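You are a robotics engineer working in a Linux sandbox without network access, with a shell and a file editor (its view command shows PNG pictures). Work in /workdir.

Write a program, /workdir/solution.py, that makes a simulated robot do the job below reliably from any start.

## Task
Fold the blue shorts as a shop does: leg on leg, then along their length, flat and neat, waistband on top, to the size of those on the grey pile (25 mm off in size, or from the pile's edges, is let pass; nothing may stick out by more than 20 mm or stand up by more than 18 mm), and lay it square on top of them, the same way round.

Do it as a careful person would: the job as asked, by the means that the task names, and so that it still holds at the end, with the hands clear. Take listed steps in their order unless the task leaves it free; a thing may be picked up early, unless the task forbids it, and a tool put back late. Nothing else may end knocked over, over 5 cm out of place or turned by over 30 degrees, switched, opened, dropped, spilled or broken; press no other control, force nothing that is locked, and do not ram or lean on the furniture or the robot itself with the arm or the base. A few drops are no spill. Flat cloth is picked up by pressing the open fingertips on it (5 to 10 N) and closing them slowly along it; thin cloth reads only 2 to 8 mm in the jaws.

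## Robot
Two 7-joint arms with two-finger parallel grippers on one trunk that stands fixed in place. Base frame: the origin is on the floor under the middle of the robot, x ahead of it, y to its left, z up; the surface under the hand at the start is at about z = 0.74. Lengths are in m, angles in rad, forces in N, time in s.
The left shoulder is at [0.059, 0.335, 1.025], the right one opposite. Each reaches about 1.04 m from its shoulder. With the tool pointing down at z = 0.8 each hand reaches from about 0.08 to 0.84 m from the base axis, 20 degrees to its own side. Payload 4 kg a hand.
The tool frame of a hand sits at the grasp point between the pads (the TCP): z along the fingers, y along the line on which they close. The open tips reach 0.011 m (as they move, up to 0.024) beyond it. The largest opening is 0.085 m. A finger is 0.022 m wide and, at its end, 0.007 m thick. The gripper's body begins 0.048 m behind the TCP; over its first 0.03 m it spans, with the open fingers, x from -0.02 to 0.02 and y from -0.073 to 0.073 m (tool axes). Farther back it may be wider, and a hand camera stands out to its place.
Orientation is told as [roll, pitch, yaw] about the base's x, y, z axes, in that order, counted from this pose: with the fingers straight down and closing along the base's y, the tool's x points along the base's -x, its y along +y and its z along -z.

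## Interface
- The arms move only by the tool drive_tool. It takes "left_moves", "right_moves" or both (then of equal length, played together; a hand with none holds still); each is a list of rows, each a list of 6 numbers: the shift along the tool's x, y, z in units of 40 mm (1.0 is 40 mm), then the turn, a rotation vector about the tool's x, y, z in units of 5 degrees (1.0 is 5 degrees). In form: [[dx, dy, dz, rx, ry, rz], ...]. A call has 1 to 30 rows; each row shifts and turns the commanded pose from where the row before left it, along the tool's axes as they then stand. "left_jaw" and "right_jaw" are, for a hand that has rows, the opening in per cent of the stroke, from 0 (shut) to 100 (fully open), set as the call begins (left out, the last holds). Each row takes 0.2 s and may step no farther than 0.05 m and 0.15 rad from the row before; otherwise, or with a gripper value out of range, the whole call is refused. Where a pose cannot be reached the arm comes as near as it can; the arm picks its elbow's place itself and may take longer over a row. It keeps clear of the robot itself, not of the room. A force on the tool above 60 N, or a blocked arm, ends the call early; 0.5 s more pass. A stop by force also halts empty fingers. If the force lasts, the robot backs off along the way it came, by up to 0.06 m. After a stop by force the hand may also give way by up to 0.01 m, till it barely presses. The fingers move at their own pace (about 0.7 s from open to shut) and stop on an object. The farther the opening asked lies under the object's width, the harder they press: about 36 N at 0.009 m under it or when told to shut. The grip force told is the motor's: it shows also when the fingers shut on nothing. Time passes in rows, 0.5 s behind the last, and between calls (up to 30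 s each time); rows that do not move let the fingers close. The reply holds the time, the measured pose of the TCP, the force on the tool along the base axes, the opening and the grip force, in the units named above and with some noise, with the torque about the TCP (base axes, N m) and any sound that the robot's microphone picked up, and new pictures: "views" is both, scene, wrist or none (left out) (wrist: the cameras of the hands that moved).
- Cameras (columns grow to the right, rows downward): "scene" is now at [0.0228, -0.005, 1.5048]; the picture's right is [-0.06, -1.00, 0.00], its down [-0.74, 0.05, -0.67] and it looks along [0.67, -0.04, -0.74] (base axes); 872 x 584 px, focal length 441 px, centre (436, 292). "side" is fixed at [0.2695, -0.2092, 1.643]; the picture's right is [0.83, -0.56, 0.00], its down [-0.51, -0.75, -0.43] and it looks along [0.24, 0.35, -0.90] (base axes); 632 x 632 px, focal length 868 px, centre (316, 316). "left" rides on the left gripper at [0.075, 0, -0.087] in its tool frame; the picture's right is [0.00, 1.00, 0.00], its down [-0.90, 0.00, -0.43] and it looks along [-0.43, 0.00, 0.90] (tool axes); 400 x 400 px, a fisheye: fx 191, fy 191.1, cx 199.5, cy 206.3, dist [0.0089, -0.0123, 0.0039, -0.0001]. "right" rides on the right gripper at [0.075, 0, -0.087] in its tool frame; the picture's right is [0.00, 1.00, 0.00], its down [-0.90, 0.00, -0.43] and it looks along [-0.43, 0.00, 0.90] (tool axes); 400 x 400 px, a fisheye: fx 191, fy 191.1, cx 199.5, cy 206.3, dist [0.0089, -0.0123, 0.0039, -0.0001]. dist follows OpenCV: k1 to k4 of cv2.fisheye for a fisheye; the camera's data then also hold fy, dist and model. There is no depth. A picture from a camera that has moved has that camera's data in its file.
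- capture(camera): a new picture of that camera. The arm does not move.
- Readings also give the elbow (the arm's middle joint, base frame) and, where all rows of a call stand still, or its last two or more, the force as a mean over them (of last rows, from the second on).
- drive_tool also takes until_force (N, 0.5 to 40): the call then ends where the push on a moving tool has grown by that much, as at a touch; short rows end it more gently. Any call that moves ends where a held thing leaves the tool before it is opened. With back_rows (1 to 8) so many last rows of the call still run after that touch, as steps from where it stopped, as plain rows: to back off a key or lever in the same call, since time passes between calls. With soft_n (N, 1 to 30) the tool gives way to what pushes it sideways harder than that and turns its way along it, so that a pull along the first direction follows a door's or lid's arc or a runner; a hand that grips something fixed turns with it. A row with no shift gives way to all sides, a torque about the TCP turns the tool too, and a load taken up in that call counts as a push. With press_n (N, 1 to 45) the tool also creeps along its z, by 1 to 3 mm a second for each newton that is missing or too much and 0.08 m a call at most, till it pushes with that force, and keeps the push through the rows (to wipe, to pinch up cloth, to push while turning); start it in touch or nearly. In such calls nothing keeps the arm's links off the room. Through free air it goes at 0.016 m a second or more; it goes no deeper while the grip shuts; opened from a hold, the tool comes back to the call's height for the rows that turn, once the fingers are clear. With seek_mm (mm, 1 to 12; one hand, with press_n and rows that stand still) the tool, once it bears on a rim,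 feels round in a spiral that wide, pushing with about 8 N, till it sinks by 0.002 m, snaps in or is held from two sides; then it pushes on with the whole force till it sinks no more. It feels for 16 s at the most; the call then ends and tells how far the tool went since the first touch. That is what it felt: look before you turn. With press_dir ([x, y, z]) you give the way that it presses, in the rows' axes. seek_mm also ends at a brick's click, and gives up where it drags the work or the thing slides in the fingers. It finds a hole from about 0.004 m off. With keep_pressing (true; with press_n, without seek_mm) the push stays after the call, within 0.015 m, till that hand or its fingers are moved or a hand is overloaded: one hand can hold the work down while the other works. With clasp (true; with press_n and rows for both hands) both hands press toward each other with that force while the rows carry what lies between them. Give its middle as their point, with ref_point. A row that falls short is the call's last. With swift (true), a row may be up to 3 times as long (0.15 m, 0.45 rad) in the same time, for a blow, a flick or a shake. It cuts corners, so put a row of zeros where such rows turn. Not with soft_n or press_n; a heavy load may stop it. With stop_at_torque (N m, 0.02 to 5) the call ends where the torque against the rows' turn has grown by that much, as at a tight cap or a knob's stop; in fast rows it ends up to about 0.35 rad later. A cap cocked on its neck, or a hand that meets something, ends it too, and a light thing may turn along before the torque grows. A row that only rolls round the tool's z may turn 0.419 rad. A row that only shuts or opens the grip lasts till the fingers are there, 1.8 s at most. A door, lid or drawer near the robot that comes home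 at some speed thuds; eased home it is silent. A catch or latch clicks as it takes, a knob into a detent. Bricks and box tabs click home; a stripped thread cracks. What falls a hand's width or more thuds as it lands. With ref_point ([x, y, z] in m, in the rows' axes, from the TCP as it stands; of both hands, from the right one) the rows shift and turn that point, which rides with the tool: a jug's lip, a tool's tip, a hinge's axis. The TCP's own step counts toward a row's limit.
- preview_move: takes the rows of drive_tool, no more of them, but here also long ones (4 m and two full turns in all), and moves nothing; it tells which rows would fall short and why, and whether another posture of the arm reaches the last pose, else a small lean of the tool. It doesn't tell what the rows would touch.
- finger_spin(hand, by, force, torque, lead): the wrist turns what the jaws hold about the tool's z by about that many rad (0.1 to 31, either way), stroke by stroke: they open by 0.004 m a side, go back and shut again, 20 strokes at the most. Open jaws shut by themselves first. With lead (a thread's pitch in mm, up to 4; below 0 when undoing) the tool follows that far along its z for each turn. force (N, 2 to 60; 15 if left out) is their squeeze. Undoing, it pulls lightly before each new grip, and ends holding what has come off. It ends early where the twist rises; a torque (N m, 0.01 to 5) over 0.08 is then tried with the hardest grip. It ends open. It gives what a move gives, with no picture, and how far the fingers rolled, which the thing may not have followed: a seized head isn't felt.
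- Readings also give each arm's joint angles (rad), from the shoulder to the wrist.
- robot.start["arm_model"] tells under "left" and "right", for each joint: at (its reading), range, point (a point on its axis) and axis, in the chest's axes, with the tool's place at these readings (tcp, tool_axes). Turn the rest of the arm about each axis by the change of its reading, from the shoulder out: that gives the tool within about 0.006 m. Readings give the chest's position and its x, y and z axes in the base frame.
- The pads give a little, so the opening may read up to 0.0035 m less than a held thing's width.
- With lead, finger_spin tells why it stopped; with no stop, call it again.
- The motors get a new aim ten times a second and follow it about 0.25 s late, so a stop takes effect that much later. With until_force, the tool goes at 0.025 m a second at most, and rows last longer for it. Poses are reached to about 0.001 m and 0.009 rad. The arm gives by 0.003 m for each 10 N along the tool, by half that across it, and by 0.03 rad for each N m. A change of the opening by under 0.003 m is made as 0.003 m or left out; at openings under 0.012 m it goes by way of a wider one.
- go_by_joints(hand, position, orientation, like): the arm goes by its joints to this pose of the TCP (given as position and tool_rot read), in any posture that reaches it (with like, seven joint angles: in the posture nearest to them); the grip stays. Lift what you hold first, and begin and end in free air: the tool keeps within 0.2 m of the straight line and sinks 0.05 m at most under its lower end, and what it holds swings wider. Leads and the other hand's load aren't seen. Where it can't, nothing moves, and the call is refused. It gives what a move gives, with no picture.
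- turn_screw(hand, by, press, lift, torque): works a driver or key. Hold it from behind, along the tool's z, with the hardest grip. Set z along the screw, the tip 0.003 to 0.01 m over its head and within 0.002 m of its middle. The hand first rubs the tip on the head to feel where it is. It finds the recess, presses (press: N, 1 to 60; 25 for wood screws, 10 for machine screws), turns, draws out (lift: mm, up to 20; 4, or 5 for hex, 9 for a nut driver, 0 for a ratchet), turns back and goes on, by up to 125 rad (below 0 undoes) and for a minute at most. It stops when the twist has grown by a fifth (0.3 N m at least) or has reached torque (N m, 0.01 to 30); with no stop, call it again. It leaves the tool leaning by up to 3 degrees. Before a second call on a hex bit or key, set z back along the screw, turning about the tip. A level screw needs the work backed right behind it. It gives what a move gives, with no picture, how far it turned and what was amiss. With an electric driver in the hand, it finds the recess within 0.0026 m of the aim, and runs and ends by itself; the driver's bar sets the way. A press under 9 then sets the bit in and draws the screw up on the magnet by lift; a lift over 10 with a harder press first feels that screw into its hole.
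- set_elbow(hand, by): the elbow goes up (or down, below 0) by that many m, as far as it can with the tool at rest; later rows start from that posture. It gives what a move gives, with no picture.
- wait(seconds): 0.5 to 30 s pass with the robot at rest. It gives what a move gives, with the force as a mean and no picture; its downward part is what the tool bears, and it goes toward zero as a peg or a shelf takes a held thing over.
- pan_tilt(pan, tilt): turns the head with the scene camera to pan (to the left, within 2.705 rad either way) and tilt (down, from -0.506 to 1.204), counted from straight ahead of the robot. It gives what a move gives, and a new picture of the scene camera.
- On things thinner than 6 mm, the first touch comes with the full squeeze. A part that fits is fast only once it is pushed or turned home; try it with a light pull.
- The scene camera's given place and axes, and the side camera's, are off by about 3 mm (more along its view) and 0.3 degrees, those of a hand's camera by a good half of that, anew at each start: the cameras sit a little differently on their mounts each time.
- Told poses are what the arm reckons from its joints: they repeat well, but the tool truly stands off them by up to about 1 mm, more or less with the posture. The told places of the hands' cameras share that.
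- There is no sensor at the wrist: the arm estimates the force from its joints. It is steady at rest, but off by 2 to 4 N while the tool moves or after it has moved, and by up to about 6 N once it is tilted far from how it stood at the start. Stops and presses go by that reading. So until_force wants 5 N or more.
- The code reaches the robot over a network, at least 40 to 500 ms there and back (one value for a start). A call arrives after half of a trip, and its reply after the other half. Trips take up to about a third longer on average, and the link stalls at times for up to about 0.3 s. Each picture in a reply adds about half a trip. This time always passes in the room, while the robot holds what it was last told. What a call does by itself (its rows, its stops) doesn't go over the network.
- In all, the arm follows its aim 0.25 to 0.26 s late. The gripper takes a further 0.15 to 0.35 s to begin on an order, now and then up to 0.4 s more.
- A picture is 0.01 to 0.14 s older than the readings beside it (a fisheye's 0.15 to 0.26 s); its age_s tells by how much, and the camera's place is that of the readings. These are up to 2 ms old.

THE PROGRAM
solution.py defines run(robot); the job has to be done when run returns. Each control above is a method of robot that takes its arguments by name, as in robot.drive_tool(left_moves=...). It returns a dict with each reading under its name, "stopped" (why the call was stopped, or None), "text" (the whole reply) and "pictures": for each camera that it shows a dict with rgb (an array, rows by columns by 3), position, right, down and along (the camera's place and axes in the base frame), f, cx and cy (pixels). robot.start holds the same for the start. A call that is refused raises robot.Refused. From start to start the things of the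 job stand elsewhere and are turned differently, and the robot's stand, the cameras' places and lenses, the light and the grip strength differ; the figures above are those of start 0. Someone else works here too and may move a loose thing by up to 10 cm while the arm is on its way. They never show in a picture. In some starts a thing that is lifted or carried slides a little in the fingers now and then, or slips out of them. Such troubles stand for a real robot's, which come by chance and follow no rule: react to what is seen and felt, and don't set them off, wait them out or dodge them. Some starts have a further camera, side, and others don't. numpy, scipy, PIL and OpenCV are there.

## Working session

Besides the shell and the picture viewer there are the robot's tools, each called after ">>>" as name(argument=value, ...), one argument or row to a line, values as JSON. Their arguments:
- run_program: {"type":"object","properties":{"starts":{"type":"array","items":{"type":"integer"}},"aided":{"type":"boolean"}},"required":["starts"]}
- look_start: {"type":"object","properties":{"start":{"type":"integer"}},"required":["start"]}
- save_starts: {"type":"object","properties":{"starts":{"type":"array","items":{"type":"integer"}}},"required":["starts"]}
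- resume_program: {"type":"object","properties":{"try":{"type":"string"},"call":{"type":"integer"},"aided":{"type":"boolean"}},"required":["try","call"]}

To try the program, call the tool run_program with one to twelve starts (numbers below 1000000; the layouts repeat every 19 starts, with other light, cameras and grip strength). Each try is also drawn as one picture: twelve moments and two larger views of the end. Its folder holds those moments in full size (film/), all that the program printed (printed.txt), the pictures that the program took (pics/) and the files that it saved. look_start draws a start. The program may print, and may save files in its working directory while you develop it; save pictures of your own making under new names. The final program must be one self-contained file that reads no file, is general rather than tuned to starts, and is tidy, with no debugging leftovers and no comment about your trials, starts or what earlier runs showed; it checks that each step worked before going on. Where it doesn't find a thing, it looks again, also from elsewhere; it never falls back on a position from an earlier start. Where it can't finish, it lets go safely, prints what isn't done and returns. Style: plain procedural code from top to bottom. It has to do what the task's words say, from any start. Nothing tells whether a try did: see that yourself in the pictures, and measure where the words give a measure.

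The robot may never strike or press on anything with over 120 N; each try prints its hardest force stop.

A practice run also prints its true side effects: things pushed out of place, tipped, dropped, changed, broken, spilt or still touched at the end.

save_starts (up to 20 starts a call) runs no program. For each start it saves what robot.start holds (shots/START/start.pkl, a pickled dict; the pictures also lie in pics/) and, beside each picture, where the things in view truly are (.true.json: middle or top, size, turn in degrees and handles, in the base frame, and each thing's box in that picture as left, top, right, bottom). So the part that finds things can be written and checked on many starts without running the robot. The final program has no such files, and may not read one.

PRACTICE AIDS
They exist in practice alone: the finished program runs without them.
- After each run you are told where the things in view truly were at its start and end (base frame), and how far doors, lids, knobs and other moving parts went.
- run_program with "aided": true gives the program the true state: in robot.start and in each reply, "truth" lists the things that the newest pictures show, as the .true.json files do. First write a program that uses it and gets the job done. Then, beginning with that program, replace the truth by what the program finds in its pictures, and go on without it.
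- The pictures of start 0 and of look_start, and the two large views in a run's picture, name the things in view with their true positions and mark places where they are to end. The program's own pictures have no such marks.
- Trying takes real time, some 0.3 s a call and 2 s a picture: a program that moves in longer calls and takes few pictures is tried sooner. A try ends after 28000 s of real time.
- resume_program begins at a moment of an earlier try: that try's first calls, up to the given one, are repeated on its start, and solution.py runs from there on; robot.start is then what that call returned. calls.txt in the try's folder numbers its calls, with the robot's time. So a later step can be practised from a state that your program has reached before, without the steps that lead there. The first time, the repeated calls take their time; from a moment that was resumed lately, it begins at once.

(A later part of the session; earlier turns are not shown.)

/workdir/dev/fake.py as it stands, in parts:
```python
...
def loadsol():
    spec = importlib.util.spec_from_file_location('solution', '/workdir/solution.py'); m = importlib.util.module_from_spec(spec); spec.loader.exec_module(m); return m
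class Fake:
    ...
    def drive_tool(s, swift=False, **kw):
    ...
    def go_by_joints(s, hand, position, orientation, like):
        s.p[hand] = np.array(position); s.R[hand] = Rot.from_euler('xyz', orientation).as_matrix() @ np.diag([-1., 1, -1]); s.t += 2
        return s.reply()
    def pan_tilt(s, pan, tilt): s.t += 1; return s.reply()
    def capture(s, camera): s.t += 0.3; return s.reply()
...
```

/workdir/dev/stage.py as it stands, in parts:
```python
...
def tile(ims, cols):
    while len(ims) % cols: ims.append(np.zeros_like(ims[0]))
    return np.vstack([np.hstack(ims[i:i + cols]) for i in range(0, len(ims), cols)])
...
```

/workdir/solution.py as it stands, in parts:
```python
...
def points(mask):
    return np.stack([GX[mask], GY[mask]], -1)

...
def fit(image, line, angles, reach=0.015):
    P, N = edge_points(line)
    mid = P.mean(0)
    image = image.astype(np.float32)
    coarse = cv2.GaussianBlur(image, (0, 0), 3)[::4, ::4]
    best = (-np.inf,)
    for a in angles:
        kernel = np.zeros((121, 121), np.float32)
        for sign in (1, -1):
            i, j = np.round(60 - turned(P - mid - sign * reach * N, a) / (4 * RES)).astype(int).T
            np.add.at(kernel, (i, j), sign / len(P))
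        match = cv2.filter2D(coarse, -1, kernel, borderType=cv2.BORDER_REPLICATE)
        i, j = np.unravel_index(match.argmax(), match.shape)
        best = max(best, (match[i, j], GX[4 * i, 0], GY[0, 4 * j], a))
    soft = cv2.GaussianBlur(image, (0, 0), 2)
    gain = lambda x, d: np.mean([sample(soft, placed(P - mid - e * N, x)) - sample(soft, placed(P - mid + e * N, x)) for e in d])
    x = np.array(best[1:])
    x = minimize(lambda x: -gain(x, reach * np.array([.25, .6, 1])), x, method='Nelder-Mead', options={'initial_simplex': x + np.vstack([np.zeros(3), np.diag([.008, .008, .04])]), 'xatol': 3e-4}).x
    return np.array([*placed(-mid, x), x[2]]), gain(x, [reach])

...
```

View /workdir/start0/pics/000_scene.png

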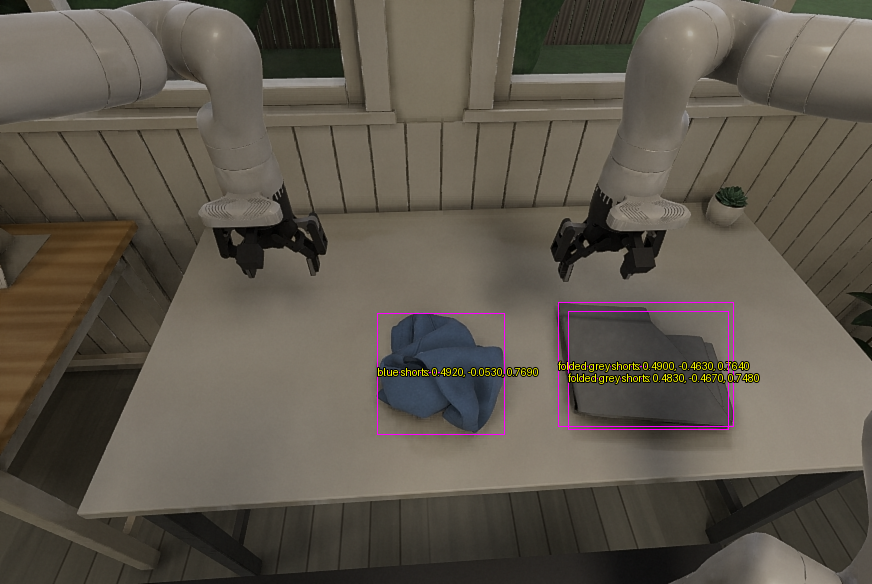

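```bash
cd /workdir && cat dev/stage.py dev/fake.py dev/t_e5.py dev/cam.py; ls runs/009_start0 runs/009_start0/film; cat shots/0/pics/*scene.true.json
```

```text
"""stage.py RUN TAG [cam] [offset] [starts]: montage of the picture taken at each log line holding TAG"""
import sys, glob, re, os, numpy as np, cv2
sys.path.insert(0, '/workdir/dev')
from cam import *
def events(d):
    groups = sorted({int(os.path.basename(f).split('_')[0]) for f in glob.glob(d + '/pics/*.png') if re.match(r'\d+_', os.path.basename(f))})
    L = open(d + '/log.txt').read().split('\n')
    if any('PIC' in l for l in L):
        calls = [int(l[1:].split('|')[0]) for l in L if ' PIC' in l]
        return L, dict(zip(calls, groups[len(groups) - len(calls):]))
    calls = sorted({int(l[1:].split('|')[0]) for l in L if 'views=' in l or 'TRUTH' in l})
    return L, dict(zip(calls[::-1], groups[::-1]))
def tile(ims, cols):
    while len(ims) % cols: ims.append(np.zeros_like(ims[0]))
    return np.vstack([np.hstack(ims[i:i + cols]) for i in range(0, len(ims), cols)])
if __name__ == '__main__':
    run, tag = sys.argv[1:3]
    cam = sys.argv[3] if len(sys.argv) > 3 else 'scene'
    off = int(sys.argv[4]) if len(sys.argv) > 4 else 0
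    dirs = ['runs/%s_start%s' % (run, s) for s in sys.argv[5].split(',')] if len(sys.argv) > 5 else sorted(glob.glob('runs/%s_start*' % run), key=lambda d: int(d.split('start')[1]))
    half = float(os.environ.get('HALF', 0.37)); px = int(os.environ.get('PX', 440)); ims = []
    for d in dirs:
        if not os.path.exists(d + '/log.txt'): continue
        L, ev = events(d)
        for l in L:
            if re.search(tag, l):
                n = int(l[1:].split('|')[0])
                cs = [k for k in sorted(ev) if os.path.exists('%s/pics/%03d_%s.png' % (d, ev[k], cam))]
                before = [k for k in cs if k <= n]
                i = len(before) - 1 + off
                if not 0 <= i < len(cs): continue
                c = load('%s/pics/%03d_%s' % (d, ev[cs[i]], cam))
                if os.environ.get('RAW'):
                    im = cv2.resize(c['rgb'], (px, px * c['rgb'].shape[0] // c['rgb'].shape[1]), interpolation=cv2.INTER_CUBIC)
                else:
                    t = top(c, 0.1, 1.2, -1.1, 0.9, 0.745, 0.01).astype(float)
                    m = ((t[..., 2] - t[..., 0]) / (t[..., 2] + t[..., 0] + 12) > 0.13) & (t[..., 2] > t[..., 1])
                    ii, jj = np.nonzero(m)
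                    x, y = (1.2 - 0.01 * np.median(ii), 0.9 - 0.01 * np.median(jj)) if len(ii) else (0.6, 0)
                    im = cv2.resize(top(c, x - half, x + half, y - half, y + half, float(os.environ.get('Z', 0.745)), 2 * half / px), (px, px))
                    im = np.clip(im.astype(float) * float(os.environ.get('GAIN', 1.25)), 0, 255).astype(np.uint8)
                im = np.ascontiguousarray(im)
                cv2.putText(im, '%s #%d' % (d.split('start')[1], cs[i]), (4, 18), 0, 0.6, (255, 0, 0), 2)
                ims.append(im)
    cv2.imwrite(os.environ.get('OUT', 'dev/v.png'), tile(ims, int(os.environ.get('COLS', 4)))[..., ::-1])
"""Kinematic stand-in for the robot, to catch Python errors and unreachable poses offline."""
import sys, os, pickle, importlib.util, json
import numpy as np, cv2
from scipy.spatial.transform import Rotation as Rot
def loadsol():
    spec = importlib.util.spec_from_file_location('solution', '/workdir/solution.py'); m = importlib.util.module_from_spec(spec); spec.loader.exec_module(m); return m
class Fake:
    class Refused(Exception): pass
    def __init__(s, start, pile):
        s.start = pickle.load(open('/workdir/shots/%d/start.pkl' % start, 'rb'))
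        s.p = {h: np.array(s.start[h + '_position']) for h in ('left', 'right')}
        s.R = {h: Rot.from_euler('xyz', s.start[h + '_tool_rot']).as_matrix() @ np.diag([-1., 1, -1]) for h in s.p}
        s.w = {h: 0.085 for h in s.p}; s.t = 0; s.pile = pile
    def reply(s):
        r = dict(t=s.t, stopped=None, text='', pictures=dict(s.start['pictures']), truth=[s.pile])
        for h in s.p:
            r[h + '_position'] = s.p[h].tolist(); r[h + '_tool_rot'] = Rot.from_matrix(s.R[h] @ np.diag([-1., 1, -1])).as_euler('xyz').tolist()
            r[h + '_force'] = [0, 0, 0]; r[h + '_gripper_width'] = s.w[h]; r[h + '_joint angles'] = [-1.25, 0.62, -1.3, 1.4, 0.6, 1.6, 0.]
        return r
    def drive_tool(s, swift=False, **kw):
        n = set()
        for h in s.p:
            rows = kw.get(h + '_moves')
            if rows is None:
                assert h + '_jaw' not in kw; continue
            n.add(len(rows)); assert 1 <= len(rows) <= 30
            for r in rows:
                d, a = np.array(r[:3]) * 0.04, np.radians(5) * np.array(r[3:])
                k = 3 if swift else 1
                assert np.linalg.norm(d) <= 0.05 * k and np.linalg.norm(a) <= 0.15 * k, (d, a, swift)
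                s.p[h] = s.p[h] + s.R[h] @ d; s.R[h] = s.R[h] @ Rot.from_rotvec(a).as_matrix()
            if h + '_jaw' in kw: s.w[h] = max(0.004, kw[h + '_jaw'] * 0.00085)
        assert len(n) == 1
        s.t += 0.2 * n.pop() + 0.8
        return s.reply()
    def go_by_joints(s, hand, position, orientation, like):
        s.p[hand] = np.array(position); s.R[hand] = Rot.from_euler('xyz', orientation).as_matrix() @ np.diag([-1., 1, -1]); s.t += 2
        return s.reply()
    def pan_tilt(s, pan, tilt): s.t += 1; return s.reply()
    def capture(s, camera): s.t += 0.3; return s.reply()
def polymask(m, P):
    im = np.zeros(m.GX.shape, np.uint8)
    cv2.fillPoly(im, [np.round(np.stack([(m.GY[0, 0] - P[:, 1]) / m.RES, (m.GX[0, 0] - P[:, 0]) / m.RES], -1)).astype(np.int32)], 1)
    return im > 0
import sys, os; sys.path.insert(0, '/workdir/dev')
from fake import *
piles = {0:(.49,-.463,-97),1:(.601,-.548,-71),4:(.409,-.483,-91),5:(.597,-.554,-82),6:(.504,-.535,-70),7:(.455,-.498,-98),9:(.588,-.185,-79),15:(.646,-.5,-66),16:(.646,-.542,-101),18:(.618,-.442,-90),8:(.58,-.31,-90),3:(.55,-.65,-90)}
for s in [0,4,7,8,16,15,18,6,3,1,5,9]:
    m = loadsol()
    d = '/tmp/fake/x_start%d' % s; os.makedirs(d, exist_ok=True); os.chdir(d)
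    if os.path.exists('log.txt'): os.remove('log.txt')
    x, y, a = piles[s]
    rb = Fake(s, dict(name='folded grey shorts', centre=[x, y, .764], yaw=a))
    real = m.shorts_mask; st = {'mask': None}
    m.shorts_mask = lambda c, z=0.744: real(rb.start['pictures']['scene'], 0.77) if st['mask'] is None else st['mask']
    m.refine = lambda c, at, out, z, kind: at
    def after(name, f):
        g = getattr(m, name)
        def w(*a, **k):
            r = g(*a, **k); f(*a); return r
        setattr(m, name, w)
    W = m.W
    def set_(P, pose): st['mask'] = polymask(m, m.placed(P, np.array(pose)))
    after('lay_wide', lambda *a: set_(m.FLAT, [*m.spot(max(W['near'] + 0.06, .32) + 0.43, W['mid']), np.pi]))
    after('by_waist', lambda *a: set_(m.FLAT, [*m.spot(W['u0'], W['mid']), 0]))
    n = [0]
    def arced(*a):
        n[0] += 1
        if n[0] == 1: set_(m.HALF, [*m.spot(W['u0'], W['mid'] + 0.05 * (m.V['f1'] > 0)), 0])
        else: set_(m.PILE, [*m.spot(max(W['near'] + 0.06, 0.46) + 0.137, W['mid'] - 0.154), 0])
    after('arc', arced)
    def hung(robot, ends, trail, L, *a):
        if len(ends) == 1 and L in (0.42, 0.68):
            p = list(ends.values())[0]; q = p + trail * (L - 0.08); e = np.array([.05, 0])
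            st['mask'] = polymask(m, np.array([p, (p + q) / 2 + e, q, (p + q) / 2 - e]))
    after('hang_and_lay', hung)
    m.run(rb)
    L = open('log.txt').read().split('\n')
    print(s, m.V, 't=%.0f' % rb.t, 'calls', m.S['n'])
    for l in L:
        if any(k in l for k in ('NO POSE', 'LOST', 'END', 'STATE')): print('    ', l[:200])
import numpy as np, cv2, json
def load(path):
    c=json.load(open(path+'.json'))
    c={k:(np.array(v) if isinstance(v,list) else v) for k,v in c.items()}
    c['rgb']=cv2.imread(path+'.png')[...,::-1].copy()
    return c
def project(c,P):
    d=np.asarray(P,float)-c['position']
    x,y,z=d@c['right'],d@c['down'],d@c['along']
    if c.get('model')=='fisheye':
        r=np.hypot(x,y)+1e-12; t=np.arctan2(r,z); k=c['dist']
        s=t*(1+k[0]*t**2+k[1]*t**4+k[2]*t**6+k[3]*t**8)/r
        return np.stack([c['cx']+c['f']*x*s,c['cy']+c['fy']*y*s],-1)
    z=np.maximum(z,1e-6)
    return np.stack([c['cx']+c['f']*x/z,c['cy']+c['f']*y/z],-1)
def top(c,x0,x1,y0,y1,z,res=0.001):
    X,Y=np.meshgrid(np.arange(x1,x0,-res),np.arange(y1,y0,-res),indexing='ij')
    uv=project(c,np.stack([X,Y,np.full_like(X,z)],-1)).astype(np.float32)
    return cv2.remap(c['rgb'],uv[...,0],uv[...,1],cv2.INTER_CUBIC)
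runs/009_start0:
calls.txt
film
film.png
log.txt
pics
printed.txt
solution.py

runs/009_start0/film:
00_0s.png
01_16s.png
02_25s.png
03_38s.png
04_54s.png
05_64s.png
06_80s.png
07_99s.png
08_117s.png
09_131s.png
10_155s.png
11_176s.png
{"time_s": 0.0, "things": [{"name": "blue shorts", "centre": [0.492, -0.053, 0.769], "corners": [[0.444, 0.074, 0.741], [0.361, -0.104, 0.741], [0.516, -0.177, 0.752], [0.615, 0.041, 0.742]], "top_z": 0.829, "own_corners": [[0.429, 0.019, 0.748], [0.402, -0.095, 0.741], [0.562, -0.084, 0.742], [0.478, 0.045, 0.745]], "lies_open": 0.2, "neck": [0.581, 0.02, 0.742], "box": [377, 313, 504, 434]}, {"name": "folded grey shorts", "centre": [0.49, -0.463, 0.764], "size": [0.317, 0.278, 0.016], "yaw": -97.0, "tilt": 0, "foot_top_z": [0.756, 0.772], "box": [558, 302, 733, 426]}, {"name": "folded grey shorts", "centre": [0.483, -0.467, 0.748], "size": [0.317, 0.278, 0.016], "yaw": -100.0, "tilt": 0, "foot_top_z": [0.737, 0.758], "box": [568, 311, 728, 429]}]}
```

```bash
cd /workdir && HALF=0.33 PX=380 python3 dev/stage.py 009 'FLAT|HALF|FOLDED' scene 0 0,4,7,8 && grep -n "STATE\|FLAT\|HALF\|FOLDED\|LOST\|END" runs/009_start{0,4,7,8}/log.txt | cut -c1-170
```

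```text
runs/009_start0/log.txt:8:[5| 19.2|  27] STATE None 0.043 [0.621, -0.046, 2.387] 0.38652855
runs/009_start0/log.txt:56:[40|104.7|1150] STATE wide 0.174 [0.692, 0.157, 3.238] 0.90955555
runs/009_start0/log.txt:73:[51|130.7|1377] STATE waist 0.21 [0.364, 0.086, -0.024] 0.9681772
runs/009_start0/log.txt:76:[52|133.9|1380] FLAT [0.365, 0.081, 0.008] 0.75420386
runs/009_start0/log.txt:90:[60|158.8|1666] HALF [0.369, 0.091, -0.004] 0.9250341
runs/009_start0/log.txt:103:[66|175.7|1842] END Lost('stopped in row 5 (left hand): the arm was blocked (arm near the other arm); the commanded pose is now the measured o
runs/009_start4/log.txt:8:[5| 19.5|  27] STATE None 0.042 [0.625, 0.025, 3.087] 0.30924636
runs/009_start4/log.txt:44:[31| 84.8| 912] STATE wide 0.121 [0.571, 0.051, 2.962] 0.45333973
runs/009_start4/log.txt:61:[44|112.0|1166] STATE wide 0.165 [0.686, 0.071, 3.222] 0.91773254
runs/009_start4/log.txt:79:[56|142.1|1481] STATE waist 0.217 [0.368, 0.045, 0.013] 0.9690719
runs/009_start4/log.txt:82:[57|145.0|1485] FLAT [0.374, 0.059, -0.057] 0.765381
runs/009_start4/log.txt:97:[66|168.1|1775] HALF [0.393, 0.031, 0.03] 0.8217845
runs/009_start4/log.txt:117:[74|188.4|1975] END Lost('stopped in row 1 (left hand): the arm was blocked (arm near the other arm); the commanded pose is now the measured o
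runs/009_start7/log.txt:8:[5| 19.9|  29] STATE None 0.045 [0.642, -0.052, 2.503] 0.38895637
runs/009_start7/log.txt:57:[41|103.5|1178] STATE wide 0.138 [0.572, 0.202, 3.533] 0.94477886
runs/009_start7/log.txt:58:[41|103.5|1178] LOST out of reach
runs/009_start7/log.txt:63:[44|107.1|1183] STATE hems 0.138 [0.572, 0.202, 3.533] 0.9449301
runs/009_start7/log.txt:100:[71|172.1|1966] STATE wide 0.149 [0.654, 0.116, 3.313] 0.9670872
runs/009_start7/log.txt:117:[82|202.2|2148] STATE waist 0.211 [0.352, 0.055, -0.045] 0.9956687
runs/009_start7/log.txt:120:[83|205.1|2151] FLAT [0.355, 0.051, -0.021] 0.7747949
runs/009_start7/log.txt:134:[91|230.0|2277] HALF [0.351, 0.06, 0.009] 0.89113057
runs/009_start7/log.txt:156:[106|264.2|2424] FOLDED [0.395, -0.533, -0.272] 0.3973178 [0.455, -0.498, -0.14]
runs/009_start8/log.txt:8:[5| 21.3|  30] STATE None 0.044 [0.631, 0.289, 3.353] 0.31264278
runs/009_start8/log.txt:44:[31| 88.1| 899] STATE wide 0.11 [0.569, 0.06, 2.714] 0.687971
runs/009_start8/log.txt:54:[38|107.6|1095] LOST stopped in row 3 (left hand): the held thing left the tool; the commanded pose is now the measured one
runs/009_start8/log.txt:62:[45|124.7|1200] STATE hems 0.085 [0.93, 0.052, 2.531] 0.3863312
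runs/009_start8/log.txt:98:[71|189.1|1956] STATE wide 0.139 [0.671, 0.113, 3.069] 0.48492607
```

View /workdir/dev/v.png

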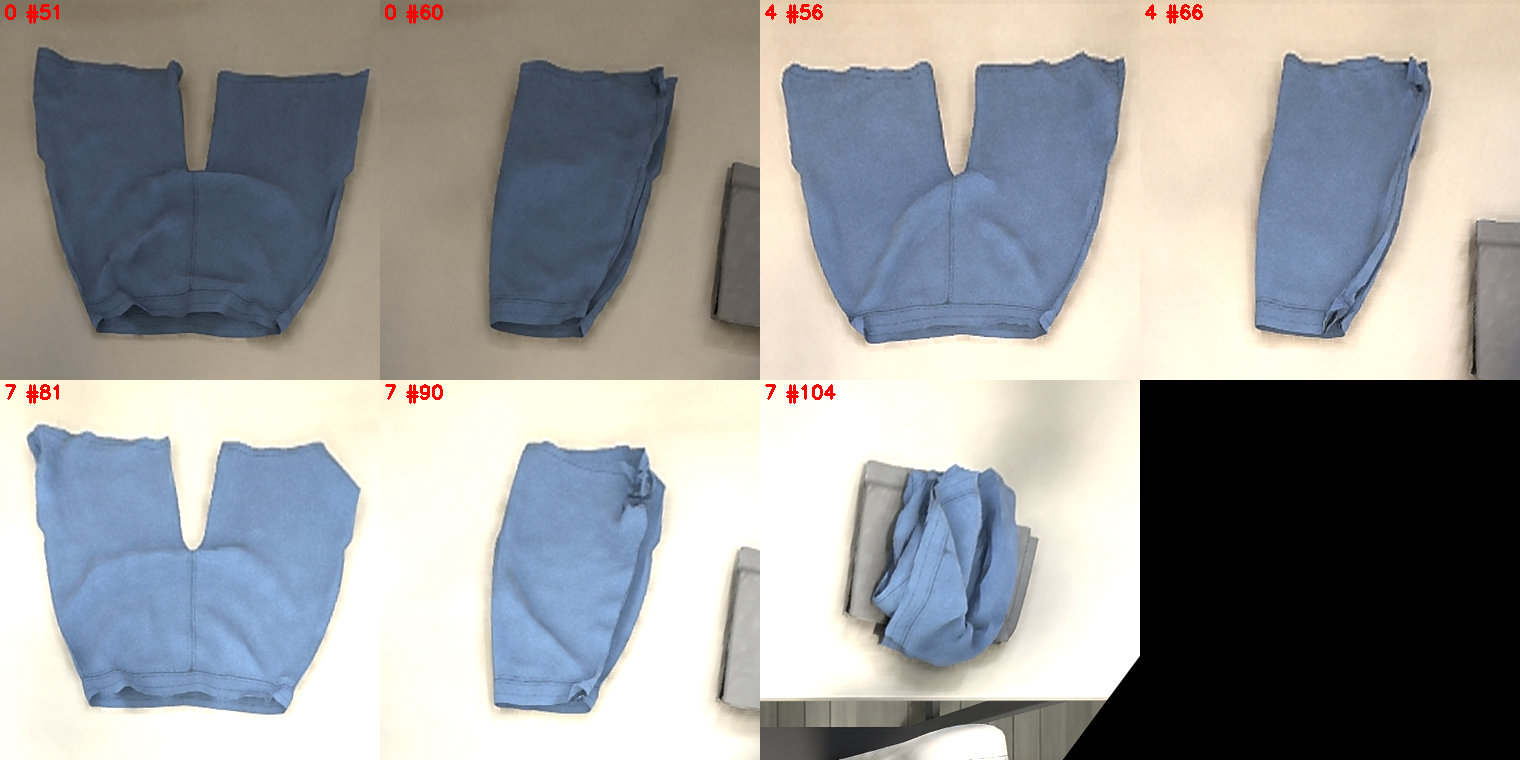

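```bash
cd /workdir && cat > dev/dbg.py <<'EOF'
import os, time
T0 = time.time()

def say(*a):
    with open('log.txt', 'a') as f:
        print('[%d|%5.1f|%4.0f]' % (STATE.get('n', 0), STATE.get('t', 0), time.time() - T0), *[np.round(np.asarray(x, float), 3).tolist() if isinstance(x, (np.ndarray, float, np.floating)) else x for x in a], file=f)

def log_reply(r):
    STATE['n'] = STATE.get('n', -1) + 1
    if r.get('pictures'):
        say('PIC')
        for o in r.get('truth') or []:
            if 'blue' in o['name']: STATE['T'] = o; say('   TRUTH', o['top_z'], o['lies_open'], o['own_corners'], o['neck'], o['corners'])
            if 'grey' in o['name'] and o['centre'][2] > 0.756: STATE['P'] = np.array([*o['centre'][:2], np.radians(o['yaw'] + 90)])

def log_drive(r, poses, kw):
    say('  drive', len(list(poses.values())[0]), ' '.join('%s=%s' % (k[:7], v if isinstance(v, (str, bool, list)) else round(v)) for k, v in kw.items()), r['stopped'] or '', *[(h[0], np.round(AIM[h], 3).tolist(), r[h + '_force'], r[h + '_gripper_width'], np.round(r[h + '_joint angles'], 1)[[0, 2, 6]].tolist()) for h in poses])
    for l in r['text'].split('\n'):
        if 'reach' in l or 'sound' in l or 'clear' in l or 'short by' in l: say('     !', l)

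class Done(Exception):
    pass

def start_number():
    return int(os.getcwd().split('start')[-1])
V = {}
EOF
cat > dev/p1.py <<'EOF'
import cv2
import numpy as np
from scipy.ndimage import map_coordinates
from scipy.optimize import minimize
from scipy.spatial.transform import Rotation as Rot

HANDS = ('left', 'right')
SIDE = {'left': 1., 'right': -1.}
SHOULDER = {'left': np.array([0.059, 0.335, 1.025]), 'right': np.array([0.059, -0.335, 1.025])}
HEAD = np.array([0.02, 0., 1.5])
DOWN = np.diag([1., -1., -1.])
TABLE_Z = 0.74
PILE_Z = TABLE_Z + 0.032

# Outlines run clockwise. The shorts' frame: origin in the middle of the waistband, legs along -x.
MIRROR = np.array([1, -1])
SEAM = np.array([(0, .178), (-.04, .18), (-.10, .212), (-.18, .245), (-.27, .272), (-.425, .305)])
INSEAM = np.array([(-.455, .052), (-.31, .027), (-.282, .016), (-.27, 0)])
HIPS = np.vstack([SEAM[4::-1], SEAM[:5] * MIRROR])
FLAT = np.vstack([SEAM * MIRROR, INSEAM * MIRROR, INSEAM[-2::-1], SEAM[::-1], SEAM[:1] * MIRROR])
HALF = np.vstack([[(0, 0)], SEAM * MIRROR, INSEAM * MIRROR, [(0, 0)]])
# Folded shorts about their middle: waistband at +x, the fold across the legs at -x, the seat at +y.
FOLDED = np.array([(.136, .155), (.131, -.045), (.086, -.047), (.064, -.06), (.062, -.136), (.046, -.153),
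                   (-.10, -.139), (-.136, -.123), (-.135, .156), (.136, .155)])

# Pictures are mapped onto this grid, a view from straight above.
CELL = 0.002
GX, GY = np.meshgrid(np.arange(1.3, 0.0, -CELL), np.arange(1.0, -1.1, -CELL), indexing='ij')
GRID = np.stack([GX, GY], -1)

STATE = {}      # the newest readings
AIM = {}        # each hand's commanded pose: x, y, z, lean toward x, lean toward y, yaw
HELD = set()    # the hands that hold cloth
ROOM = {}       # the table's and the pile's places


class Lost(Exception):
    """A step did not work."""


# ---------------------------------------------------------------- plane geometry

def unit(v):
    v = np.asarray(v, float)
    return v / (np.linalg.norm(v, axis=-1, keepdims=True) + 1e-12)


def heading(a):
    return np.stack([np.cos(a), np.sin(a)], -1)


def angle(v):
    return np.arctan2(v[..., 1], v[..., 0])


def wrap(a):
    return (a + np.pi) % (2 * np.pi) - np.pi


def turned(P, a):
    return np.asarray(P) @ np.array([heading(a), heading(a + np.pi / 2)])


def placed(P, pose):
    return turned(P, pose[2]) + pose[:2]


def local(P, pose):
    return turned(np.asarray(P) - pose[:2], -pose[2])


def on_table(u, v):
    """The point u away from the robot and v to its left, along the table's edges."""
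    return turned([u, v], ROOM['turn'])


def extreme(P, direction):
    s = P @ heading(direction)
    return P[s > s.max() - 0.004].mean(0)


def outward(P, p):
    """The direction in which the tip p of the point set P points."""
    return angle(p - P[np.linalg.norm(P - p, axis=1) < 0.05].mean(0))


def inside(outline, p):
    """How far p lies inside the outline; below zero outside."""
    return cv2.pointPolygonTest(outline.astype(np.float32), (float(p[0]), float(p[1])), True)


def floor(p):
    """The height of what bears the cloth at p."""
    return PILE_Z if inside(FOLDED, local(p[:2], ROOM['pile'])) > -0.025 else TABLE_Z


# ---------------------------------------------------------------- seeing

def project(c, P):
    d = np.asarray(P, float) - c['position']
    x, y, z = d @ c['right'], d @ c['down'], d @ c['along']
    if c.get('model') == 'fisheye':
        r = np.hypot(x, y) + 1e-12
        t, k = np.arctan2(r, z), c['dist']
        s = t * (1 + k[0] * t ** 2 + k[1] * t ** 4 + k[2] * t ** 6 + k[3] * t ** 8) / r
        return np.stack([c['cx'] + c['f'] * x * s, c['cy'] + c['fy'] * y * s], -1)
    z = np.maximum(z, 1e-6)
    return np.stack([c['cx'] + c['f'] * x / z, c['cy'] + c['f'] * y / z], -1)


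def from_above(c, z, image=None, border=0):
    px = project(c, np.dstack([GRID, np.full_like(GX, z)])).astype(np.float32)
    return cv2.remap(c['rgb'] if image is None else image, px[..., 0], px[..., 1], cv2.INTER_LINEAR, borderValue=border)


def sample(image, P):
    return map_coordinates(image, [(GX[0, 0] - P[..., 0]) / CELL, (GY[0, 0] - P[..., 1]) / CELL], order=1, mode='nearest')


def area(mask):
    return mask.sum() * CELL ** 2


def blue(rgb):
    f = cv2.GaussianBlur(rgb, (0, 0), 0.8).astype(np.float32)
    return ((f[..., 2] - f[..., 0]) / (f[..., 2] + f[..., 0] + 12) > 0.13) & (f[..., 2] > f[..., 1])


def shorts_mask(c, z=TABLE_Z + 0.006):
    m = cv2.morphologyEx(blue(from_above(c, z)).astype(np.uint8), cv2.MORPH_OPEN, np.ones((3, 3), np.uint8))
    n, labels, stats, _ = cv2.connectedComponentsWithStats(m)
    return labels == 1 + np.argmax(stats[1:, 4]) if n > 1 else m > 0


def edge_points(outline):
    """Points along an outline, and their outward normals."""
    P, N = [], []
    for a, b in zip(outline[:-1], outline[1:]):
        n = max(1, round(np.linalg.norm(b - a) / 0.01))
        P += [a + (b - a) * (i + 0.5) / n for i in range(n)]
        N += [turned(unit(b - a), np.pi / 2)] * n
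    return np.array(P), np.array(N)


def fit(image, outline, around, span, reach=0.015):
    """The pose at which the image is brightest inside the outline and darkest outside, and that contrast."""
    P, N = edge_points(outline)
    mid = P.mean(0)
    image = image.astype(np.float32)
    coarse = cv2.GaussianBlur(image, (0, 0), 3)[::4, ::4]
    best = (-np.inf,)
    for a in around + np.radians(np.arange(-span, span + 1, 5)):
        kernel = np.zeros((121, 121), np.float32)
        for sign in (1, -1):
            i, j = np.round(60 - turned(P - mid - sign * reach * N, a) / (4 * CELL)).astype(int).T
            np.add.at(kernel, (i, j), sign / len(P))
        match = cv2.filter2D(coarse, -1, kernel, borderType=cv2.BORDER_REPLICATE)
        i, j = np.unravel_index(match.argmax(), match.shape)
        best = max(best, (match[i, j], *GRID[4 * i, 4 * j], a))
    soft = cv2.GaussianBlur(image, (0, 0), 2)

    def contrast(x, d):
        return sample(soft, placed(P - mid - d * N, x)) - sample(soft, placed(P - mid + d * N, x))

    simplex = best[1:] + np.vstack([np.zeros(3), np.diag([.008, .008, .04])])
    x = minimize(lambda x: -np.mean([contrast(x, k * reach) for k in (.25, .6, 1)]), simplex[0], method='Nelder-Mead',
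                 options={'initial_simplex': simplex, 'xatol': 3e-4}).x
    return np.array([*placed(-mid, x), x[2]]), contrast(x, max(reach, 0.008))


def find_table(c, heap):
    """The table's turn, and where its near and its left edge lie."""
    grey = np.log(cv2.GaussianBlur(c['rgb'].astype(np.float32).mean(2), (0, 0), 1.2) + 8)
    edges = np.hypot(cv2.Sobel(grey, cv2.CV_32F, 1, 0), cv2.Sobel(grey, cv2.CV_32F, 0, 1)) / 8
    edges, grey = from_above(c, TABLE_Z, edges, 1.), from_above(c, TABLE_Z, grey)
    ring = abs(np.linalg.norm(GRID - heap, axis=2) - 0.2) < 0.04
    plain = (edges < 0.018) & (grey > np.percentile(grey[ring], 70) - 0.55)
    n, labels = cv2.connectedComponents(cv2.morphologyEx(plain.astype(np.uint8), cv2.MORPH_OPEN, np.ones((7, 7), np.uint8)), connectivity=4)
    top = labels == 1 + np.argmax(np.bincount(labels[ring], minlength=n)[1:])
    soft = cv2.GaussianBlur(top.astype(np.float32), (0, 0), 3)
    rim = top & ~cv2.erode(top.astype(np.uint8), np.ones((3, 3), np.uint8)).astype(bool)
    P, N = GRID[rim], -unit(np.dstack([cv2.Sobel(soft, cv2.CV_32F, 0, 1), cv2.Sobel(soft, cv2.CV_32F, 1, 0)])[rim])

    def line(inward, least):
        n = heading(inward)
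        votes, at = np.histogram((P - heap)[N @ n > 0.9] @ n, np.arange(-1.2, -least, 0.004))
        votes = np.convolve(votes, [1, 2, 1], 'same')
        return votes.max(), at[votes.argmax()] + 0.002 + heap @ n

    turn = max(np.radians(np.arange(-70, 70, 0.5)), key=lambda a: line(a, 0.1)[0])
    return {'turn': turn, 'near': line(turn, 0.1)[1], 'left': -line(turn - np.pi / 2, 0.25)[1]}


def find_pile(c):
    """The pose of the grey pile in this picture, or None."""
    rgb = from_above(c, PILE_Z - 0.01)
    grey = np.log(rgb.astype(np.float32).mean(2) + 8)
    U = turned(GRID, -ROOM['turn'])
    seen = (abs(U[..., 0] - ROOM['near'] - 0.37) < 0.36) & (abs(U[..., 1] - ROOM['left'] + 0.75) < 0.73) & (rgb.max(2) > 0) & ~blue(rgb)
    if not seen.any():
        return None
    dark = np.median(grey[seen]) - grey
    pose, contrast = fit(np.where(seen & (dark < 1.3), np.clip(dark, -0.3, 0.8), 0), FOLDED, ROOM['turn'], 45, 0.006)
    say('pile', pose, np.percentile(contrast, 30), STATE.get('P'))
    return pose if np.percentile(contrast, 30) > 0.08 else None

EOF
cat > dev/p2.py <<'EOF'

# ---------------------------------------------------------------- poses of a hand

def leaning(q):
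    return Rot.from_rotvec(q[..., [4, 3, 3]] * [1, -1, 0])


def frame(q):
    """The tool's axes, as columns, at the pose or poses q."""
    return (leaning(q) * Rot.from_rotvec(q[..., 5:] * [0, 0, 1])).as_matrix() @ DOWN


def pose_of(p, R, yaw_near):
    lean = unit(R[..., :2, 2]) * np.arccos(np.clip(-R[..., 2:, 2], -1, 1))
    q = np.concatenate([p + 0 * R[..., 0], lean, 0 * lean[..., :1]], -1)
    q[..., 5] = yaw_near + wrap(angle(leaning(q).inv().apply(R[..., 0])) - yaw_near)
    return q


def measured(h, yaw_near):
    R = Rot.from_euler('xyz', STATE[h + '_tool_rot']).as_matrix() @ np.diag([-1., 1., -1.])
    return pose_of(np.array(STATE[h + '_position']), R, yaw_near)


def overhang(width):
    """How far the fingertips reach beyond the TCP at this opening."""
    return 0.0243 - 0.057 * (1 - np.sqrt(1 - ((width / 2 - 0.0055) / 0.057) ** 2))


def tip(h):
    return AIM[h][:3] + overhang(0.004) * frame(AIM[h])[:, 2]


def at_tip(Q):
    """Poses given for the shut fingertips, as poses of the TCP."""
    Q[:, :3] -= overhang(0.004) * frame(Q)[:, :, 2]
    return Q


def shifted(q, dz, dxy=(0., 0.)):
    return q + np.array([*dxy, dz, 0, 0, 0])


def first_reached(h, Q):
    """The first of these poses that the arm reaches with its elbow out and its wrist clear of the body, or None."""
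    z = frame(Q)[:, :, 2]
    wrist = Q[:, :3] - 0.31 * z
    gap = np.linalg.norm(wrist - SHOULDER[h], axis=1, keepdims=True)
    along = (wrist - SHOULDER[h]) / gap
    out = unit(np.cross([0, 0, SIDE[h]], along))
    bend = np.arccos(np.clip((0.3143 ** 2 + gap ** 2 - 0.4208 ** 2) / (2 * 0.3143 * gap), -1, 1))
    forearm = along * np.cos(bend) - (0.66 * SIDE[h] * np.cross(along, out) + 0.75 * out) * np.sin(bend)
    twist = Q[:, 5] - angle(leaning(Q).inv().apply(forearm))
    good = (0.35 < gap[:, 0]) & (gap[:, 0] < 0.70) & ((forearm * z).sum(1) > np.cos(1.92)) & (abs(twist) < 2.85)
    good &= ((wrist[:, 0] > 0.24) | (SIDE[h] * wrist[:, 1] > 0.55)) & (np.linalg.norm(wrist - HEAD, axis=1) > 0.28)
    return Q[good.argmax()] if good.any() else None


def nearest_first(a, b, wanted):
    A = np.stack(np.meshgrid(a, b), -1).reshape(-1, 2)
    return A[np.argsort(np.linalg.norm(A - wanted, axis=1))]


def hand_pose(h, p, yaw):
    """The most upright pose with the shut fingertips at p."""
    lean = nearest_first(np.arange(-0.9, 1.7, 0.03), np.arange(-0.6, 0.61, 0.1), (0, 0))
    lean = turned(lean, angle(np.array(p[:2]) - SHOULDER[h][:2]))
    q = first_reached(h, at_tip(np.hstack([np.tile(p, (len(lean), 1)), lean, np.full((len(lean), 1), yaw)])))
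    if q is None:
        say('NO POSE', h, np.array(p), yaw)
        raise Lost('out of reach')
    return q


def fold_pose(h, p, along, roll, tilt):
    """A pose with the shut fingertips at p and the pads parallel to a fold across the direction `along`, or None."""
    A = nearest_first(np.arange(-0.3, 1.65, 0.05), np.arange(-0.6, 1.15, 0.05), (roll, tilt))
    R = Rot.from_euler('z', along) * Rot.from_euler('YX', -A) * Rot.from_euler('z', -np.pi / 2)
    return first_reached(h, at_tip(pose_of(np.array(p), R.as_matrix() @ DOWN, along - np.pi / 2)))


def pinch_pose(h, p, z, yaw, width, tilt=0.):
    """A pose with both open fingertips on the level z around p; the yaw gives way where the reach asks for it."""
    radial = angle(p - SHOULDER[h][:2])
    for k in np.linspace(0, 1, 11):
        y = yaw + (radial - yaw) * k
        t = np.array(sorted(np.arange(-0.6, 0.76 + 0.35 * k, 0.04), key=lambda t: abs(t - tilt)))[:, None]
        back = overhang(width) * np.sin(t) - 0.011 * np.cos(t) * np.clip(t / 0.2, -1, 1)
        height = z + overhang(width) * np.cos(t) + 0.011 * abs(np.sin(t))
        q = first_reached(h, np.hstack([p - back * heading(y), height, t * heading(y), y + 0 * t]))
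        if q is not None:
            return q
    say('NO PINCH POSE', h, np.array(p), yaw)
    raise Lost('out of reach')


def closing_along(h, p, direction):
    """The yaw that closes the fingers along this direction, with the hand's camera away from the shoulder."""
    radial = angle(p - SHOULDER[h][:2])
    return radial + wrap(2 * (direction + np.pi / 2 - radial)) / 2


def resting(h):
    return np.array([0.38, SIDE[h] * 0.57, 1.08, 0, 0, 0])


# ---------------------------------------------------------------- moving

def note(reply):
    STATE.update({k: v for k, v in reply.items() if k != 'pictures'})
    log_reply(reply)
    return reply


def row(a, b):
    A, B = frame(a), frame(b)
    return [float(v) for v in (*(A.T @ (b[:3] - a[:3]) / 0.04), *(Rot.from_matrix(A.T @ B).as_rotvec() / np.radians(5)))]


def drive(robot, poses, **options):
    """One call that takes each hand through its poses, a row each."""
    rows = {h + '_moves': [row(a, b) for a, b in zip([AIM[h]] + qs[:-1], qs)] for h, qs in poses.items()}
    reply = note(robot.drive_tool(**rows, **options))
    STATE['short'] = False
    for h, qs in poses.items():
        now = measured(h, qs[-1][5])
        off = np.linalg.norm(now[:3] - qs[-1][:3]) > 0.01 or np.linalg.norm(row(now, qs[-1])[3:]) > 0.6
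        STATE['short'] |= off and 'press_n' not in options
        AIM[h] = now if off or reply['stopped'] or 'press_n' in options else qs[-1].copy()
    log_drive(reply, poses, options)
    return reply


def move(robot, paths, speed=0.24, hold=0, **options):
    """Take the hands through their waypoints together, at one speed or at one for each stretch."""
    paths = {h: np.vstack([AIM[h], *w]) for h, w in paths.items()}
    step = 0.2 * np.asarray(speed)
    if step.max() > 0.049:
        options['swift'] = True
    D = np.array([np.diff(w, axis=0) for w in paths.values()])
    turn = np.linalg.norm(D[..., 3:5], axis=2) + abs(D[..., 5])
    s = np.cumsum([0, *(np.maximum(np.linalg.norm(D[..., :3], axis=2), turn / 3).max(0) / step + 1e-9)])
    at = np.concatenate([np.linspace(0, s[-1], max(1, int(np.ceil(s[-1] - 1e-6))) + 1)[1:], np.full(hold, s[-1])])
    poses = {h: [np.array([np.interp(t, s, w[:, k]) for k in range(6)]) for t in at] for h, w in paths.items()}
    for i in range(0, len(at), 30):
        reply = drive(robot, {h: qs[i:i + 30] for h, qs in poses.items()}, **options)
        if reply['stopped']:
            raise Lost(reply['stopped'])
        if any(is_empty(h) for h in HELD):
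            raise Lost('the cloth slipped out')
        if STATE['short']:
            break
    return reply


def path(hands, where, steps):
    return {h: [hand_pose(h, *where(h, s)) for s in steps] for h in hands}


def still(hands, rows=1):
    return {h: [AIM[h]] * rows for h in hands}


def jaws(hands, width):
    return {h + '_jaw': min(100., width / 0.00085) for h in hands}


def is_empty(h):
    return STATE[h + '_gripper_width'] < 0.0008


def set_posture(robot, h):
    note(robot.go_by_joints(hand=h, position=[float(v) for v in resting(h)[:3]], orientation=[0., 0., np.pi],
                            like=[-1.25, 0.62, -1.3, 1.4, 0.6, 1.6, 0.]))
    AIM[h] = measured(h, 0.)
    say('posture', h, AIM[h], STATE[h + '_joint angles'])


def park(robot):
    """Both hands out of the head's view, with their elbows out."""
    move(robot, {h: [shifted(AIM[h], 0.05 * (AIM[h][2] < 0.95)), resting(h)] for h in HANDS}, speed=0.45)
    for h in HANDS:
        if STATE['short'] or not -2.1 < STATE[h + '_joint angles'][2] < -0.6:
            set_posture(robot, h)


def head_view(robot):
    return note(robot.capture(camera='scene'))['pictures']['scene']


def hand_views(robot, places, z=1.05):
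    """Pictures from the hands' cameras, each from above its place."""
    poses = {}
    for h, p in places.items():
        radial = angle(p - SHOULDER[h][:2])
        poses[h] = [hand_pose(h, [*(p - 0.06 * heading(radial)), z], radial)]
    return move(robot, poses, speed=0.45, hold=1, views='wrist')['pictures']


# ---------------------------------------------------------------- handling cloth

def corner_near(mask, p, out, radius=0.07):
    P = GRID[mask]
    if not len(P):
        raise Lost('the shorts are not in view')
    d = np.linalg.norm(P - p, axis=1)
    return extreme(P[d < max(radius, d.min() + 0.03)], out)


def pinch(robot, poses, force=7):
    """From above these poses: press the open fingertips on the cloth and shut them along it."""
    move(robot, {h: [shifted(q, 0.04), shifted(q, 0.012), q] for h, q in poses.items()}, speed=[0.24, 0.2, 0.08])
    drive(robot, still(poses, 2), press_n=force)
    drive(robot, still(poses), press_n=force, **jaws(poses, 0))
    HELD.update(h for h in poses if not is_empty(h))
    if not HELD.issuperset(poses):
        raise Lost('the fingers shut on nothing')


def hover(robot, poses, width):
    reply = move(robot, {h: [shifted(q, 0.085)] for h, q in poses.items()}, speed=0.45, hold=1, views='wrist', **jaws(poses, width))
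    if STATE['short']:
        raise Lost('out of reach')
    return reply['pictures']


def pinch_corners(robot, corners, width=0.04, inset=0.017):
    """corners: for each hand the corner's place, the way it points and the way the fingers are to close."""
    def poses(at):
        return {h: pinch_pose(h, at[h] - inset * heading(out), floor(at[h]) + 0.005, closing_along(h, at[h], closing), width)
                for h, (_, out, closing) in corners.items()}
    pictures = hover(robot, poses({h: c[0] for h, c in corners.items()}), width)
    at = {h: corner_near(shorts_mask(pictures[h], floor(p) + 0.006), p, out, 0.06) + 0.002 * heading(out) for h, (p, out, _) in corners.items()}
    say('pinch', *[(h, np.round(corners[h][0], 3).tolist(), np.round(at[h], 3).tolist()) for h in corners])
    if any(np.linalg.norm(at[h] - corners[h][0]) > 0.08 for h in corners):
        raise Lost('the shorts have been moved')
    pinch(robot, poses(at))


def let_go(robot, hands, width=0.04, brush=None):
    """Open and rise; with brush, first draw each hand that way, so that it lays the pinched bit down."""
    hands = list(hands)
    HELD.difference_update(hands)
    drive(robot, still(hands), **jaws(hands, width))
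    ways = {}
    for h in hands:
        q = shifted(AIM[h], 0, 0.045 * heading(brush[h])) if brush else AIM[h]
        back = -0.04 * frame(q)[:, 2]
        ways[h] = [q, shifted(q, back[2], back[:2]), shifted(q, back[2] + 0.05, back[:2])]
    move(robot, ways, speed=[0.1, 0.24, 0.24])


def tension():
    return (np.array(STATE['right_force']) - STATE['left_force']) @ unit(tip('left') - tip('right')) / 2


def hang_and_lay(robot, ends, trail, length, travel, yaws, low, widest=0):
    """Lift the cloth till it hangs, then sink toward `ends` so that it lies down behind the hands in the direction `trail`."""
    hands, ends = list(ends), dict(ends)
    start, yaw0 = {h: tip(h) for h in hands}, {h: AIM[h][5] for h in hands}
    yaw1 = {h: (yaw0[h] + yaws[h]) / 2 for h in hands}
    high = TABLE_Z + length + 0.04

    def hanging(h):
        return np.array([*(ends[h] + travel * heading(trail)), high])

    def rising(h, s):
        return start[h] + (hanging(h) - start[h]) * [s ** 1.5, s ** 1.5, min(1, 1.15 * s)], yaw0[h] + (yaw1[h] - yaw0[h]) * s

    def sinking(h, s):
        bottom = floor(ends[h]) + low
        return [*(ends[h] + travel * (1 - s) * heading(trail)), bottom + (high - bottom) * (1 - s) ** 1.35], yaw1[h] + (yaws[h] - yaw1[h]) * s

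    while travel > 0.6 * length and any(np.linalg.norm(hanging(h) - SHOULDER[h]) > 0.96 for h in hands):
        travel -= 0.02
    move(robot, path(hands, rising, np.linspace(0.05, 1, 9)), speed=[0.12, 0.24] + [0.33] * 7, hold=2)
    while widest and tension() < 4 and np.linalg.norm(ends['left'] - ends['right']) < widest - 0.005:
        d = ends['left'] - ends['right']
        ends = {h: ends[h] + SIDE[h] * unit(d) * min(0.03, widest - np.linalg.norm(d)) / 2 for h in hands}
        move(robot, {h: [hand_pose(h, hanging(h), yaw1[h])] for h in hands}, hold=2)
    move(robot, path(hands, sinking, np.linspace(0.1, 1, 10)), speed=[0.24] * 9 + [0.15])


def put_down(robot):
    """Bring whatever is still held down to the table, and let go."""
    HELD.difference_update([h for h in HANDS if is_empty(h)])
    if HELD and max(AIM[h][2] for h in HELD) > TABLE_Z + 0.12:
        free = {h: [shifted(AIM[h], 0.05), resting(h)] for h in HANDS if h not in HELD}
        if free:
            move(robot, free, speed=0.45)
        shift = on_table(ROOM['lane'], ROOM['middle']) - np.mean([tip(h)[:2] for h in HELD], axis=0)
        move(robot, {h: [hand_pose(h, [*(tip(h)[:2] + shift * k), z], AIM[h][5]) for k, z in ((0.5, tip(h)[2]), (1, TABLE_Z + 0.07))] for h in HELD})
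    let_go(robot, HANDS)

EOF
cat > dev/p3.py <<'EOF'

# ---------------------------------------------------------------- the steps of the job

def survey(robot):
    """Find the table and the pile, and share out the room between the pile and the table's left edge."""
    for h in HANDS:
        AIM[h] = measured(h, -SIDE[h] * (STATE[h + '_joint angles'][6] + 0.6))
        set_posture(robot, h)
    aside = note(robot.pan_tilt(pan=-0.6, tilt=0.85))['pictures']['scene']
    ahead = note(robot.pan_tilt(pan=0., tilt=0.85))['pictures']['scene']
    ROOM.update(find_table(ahead, GRID[shorts_mask(ahead, TABLE_Z + 0.03)].mean(0)))
    for c in (ahead, aside):
        pile = find_pile(c)
        if pile is not None:
            ROOM['pile'] = pile
    if 'pile' not in ROOM:
        raise Lost('the grey pile was not found')
    ROOM['edge'] = turned(placed(FOLDED, ROOM['pile']), -ROOM['turn'])[:, 1].max()
    ROOM['middle'] = min((ROOM['edge'] + ROOM['left']) / 2, max(0.05, ROOM['edge'] + 0.36))
    ROOM['lane'] = max(ROOM['near'] + 0.18, 0.48)
    say('SETUP', V, ROOM)


def draw_out(robot, mask, attempt):
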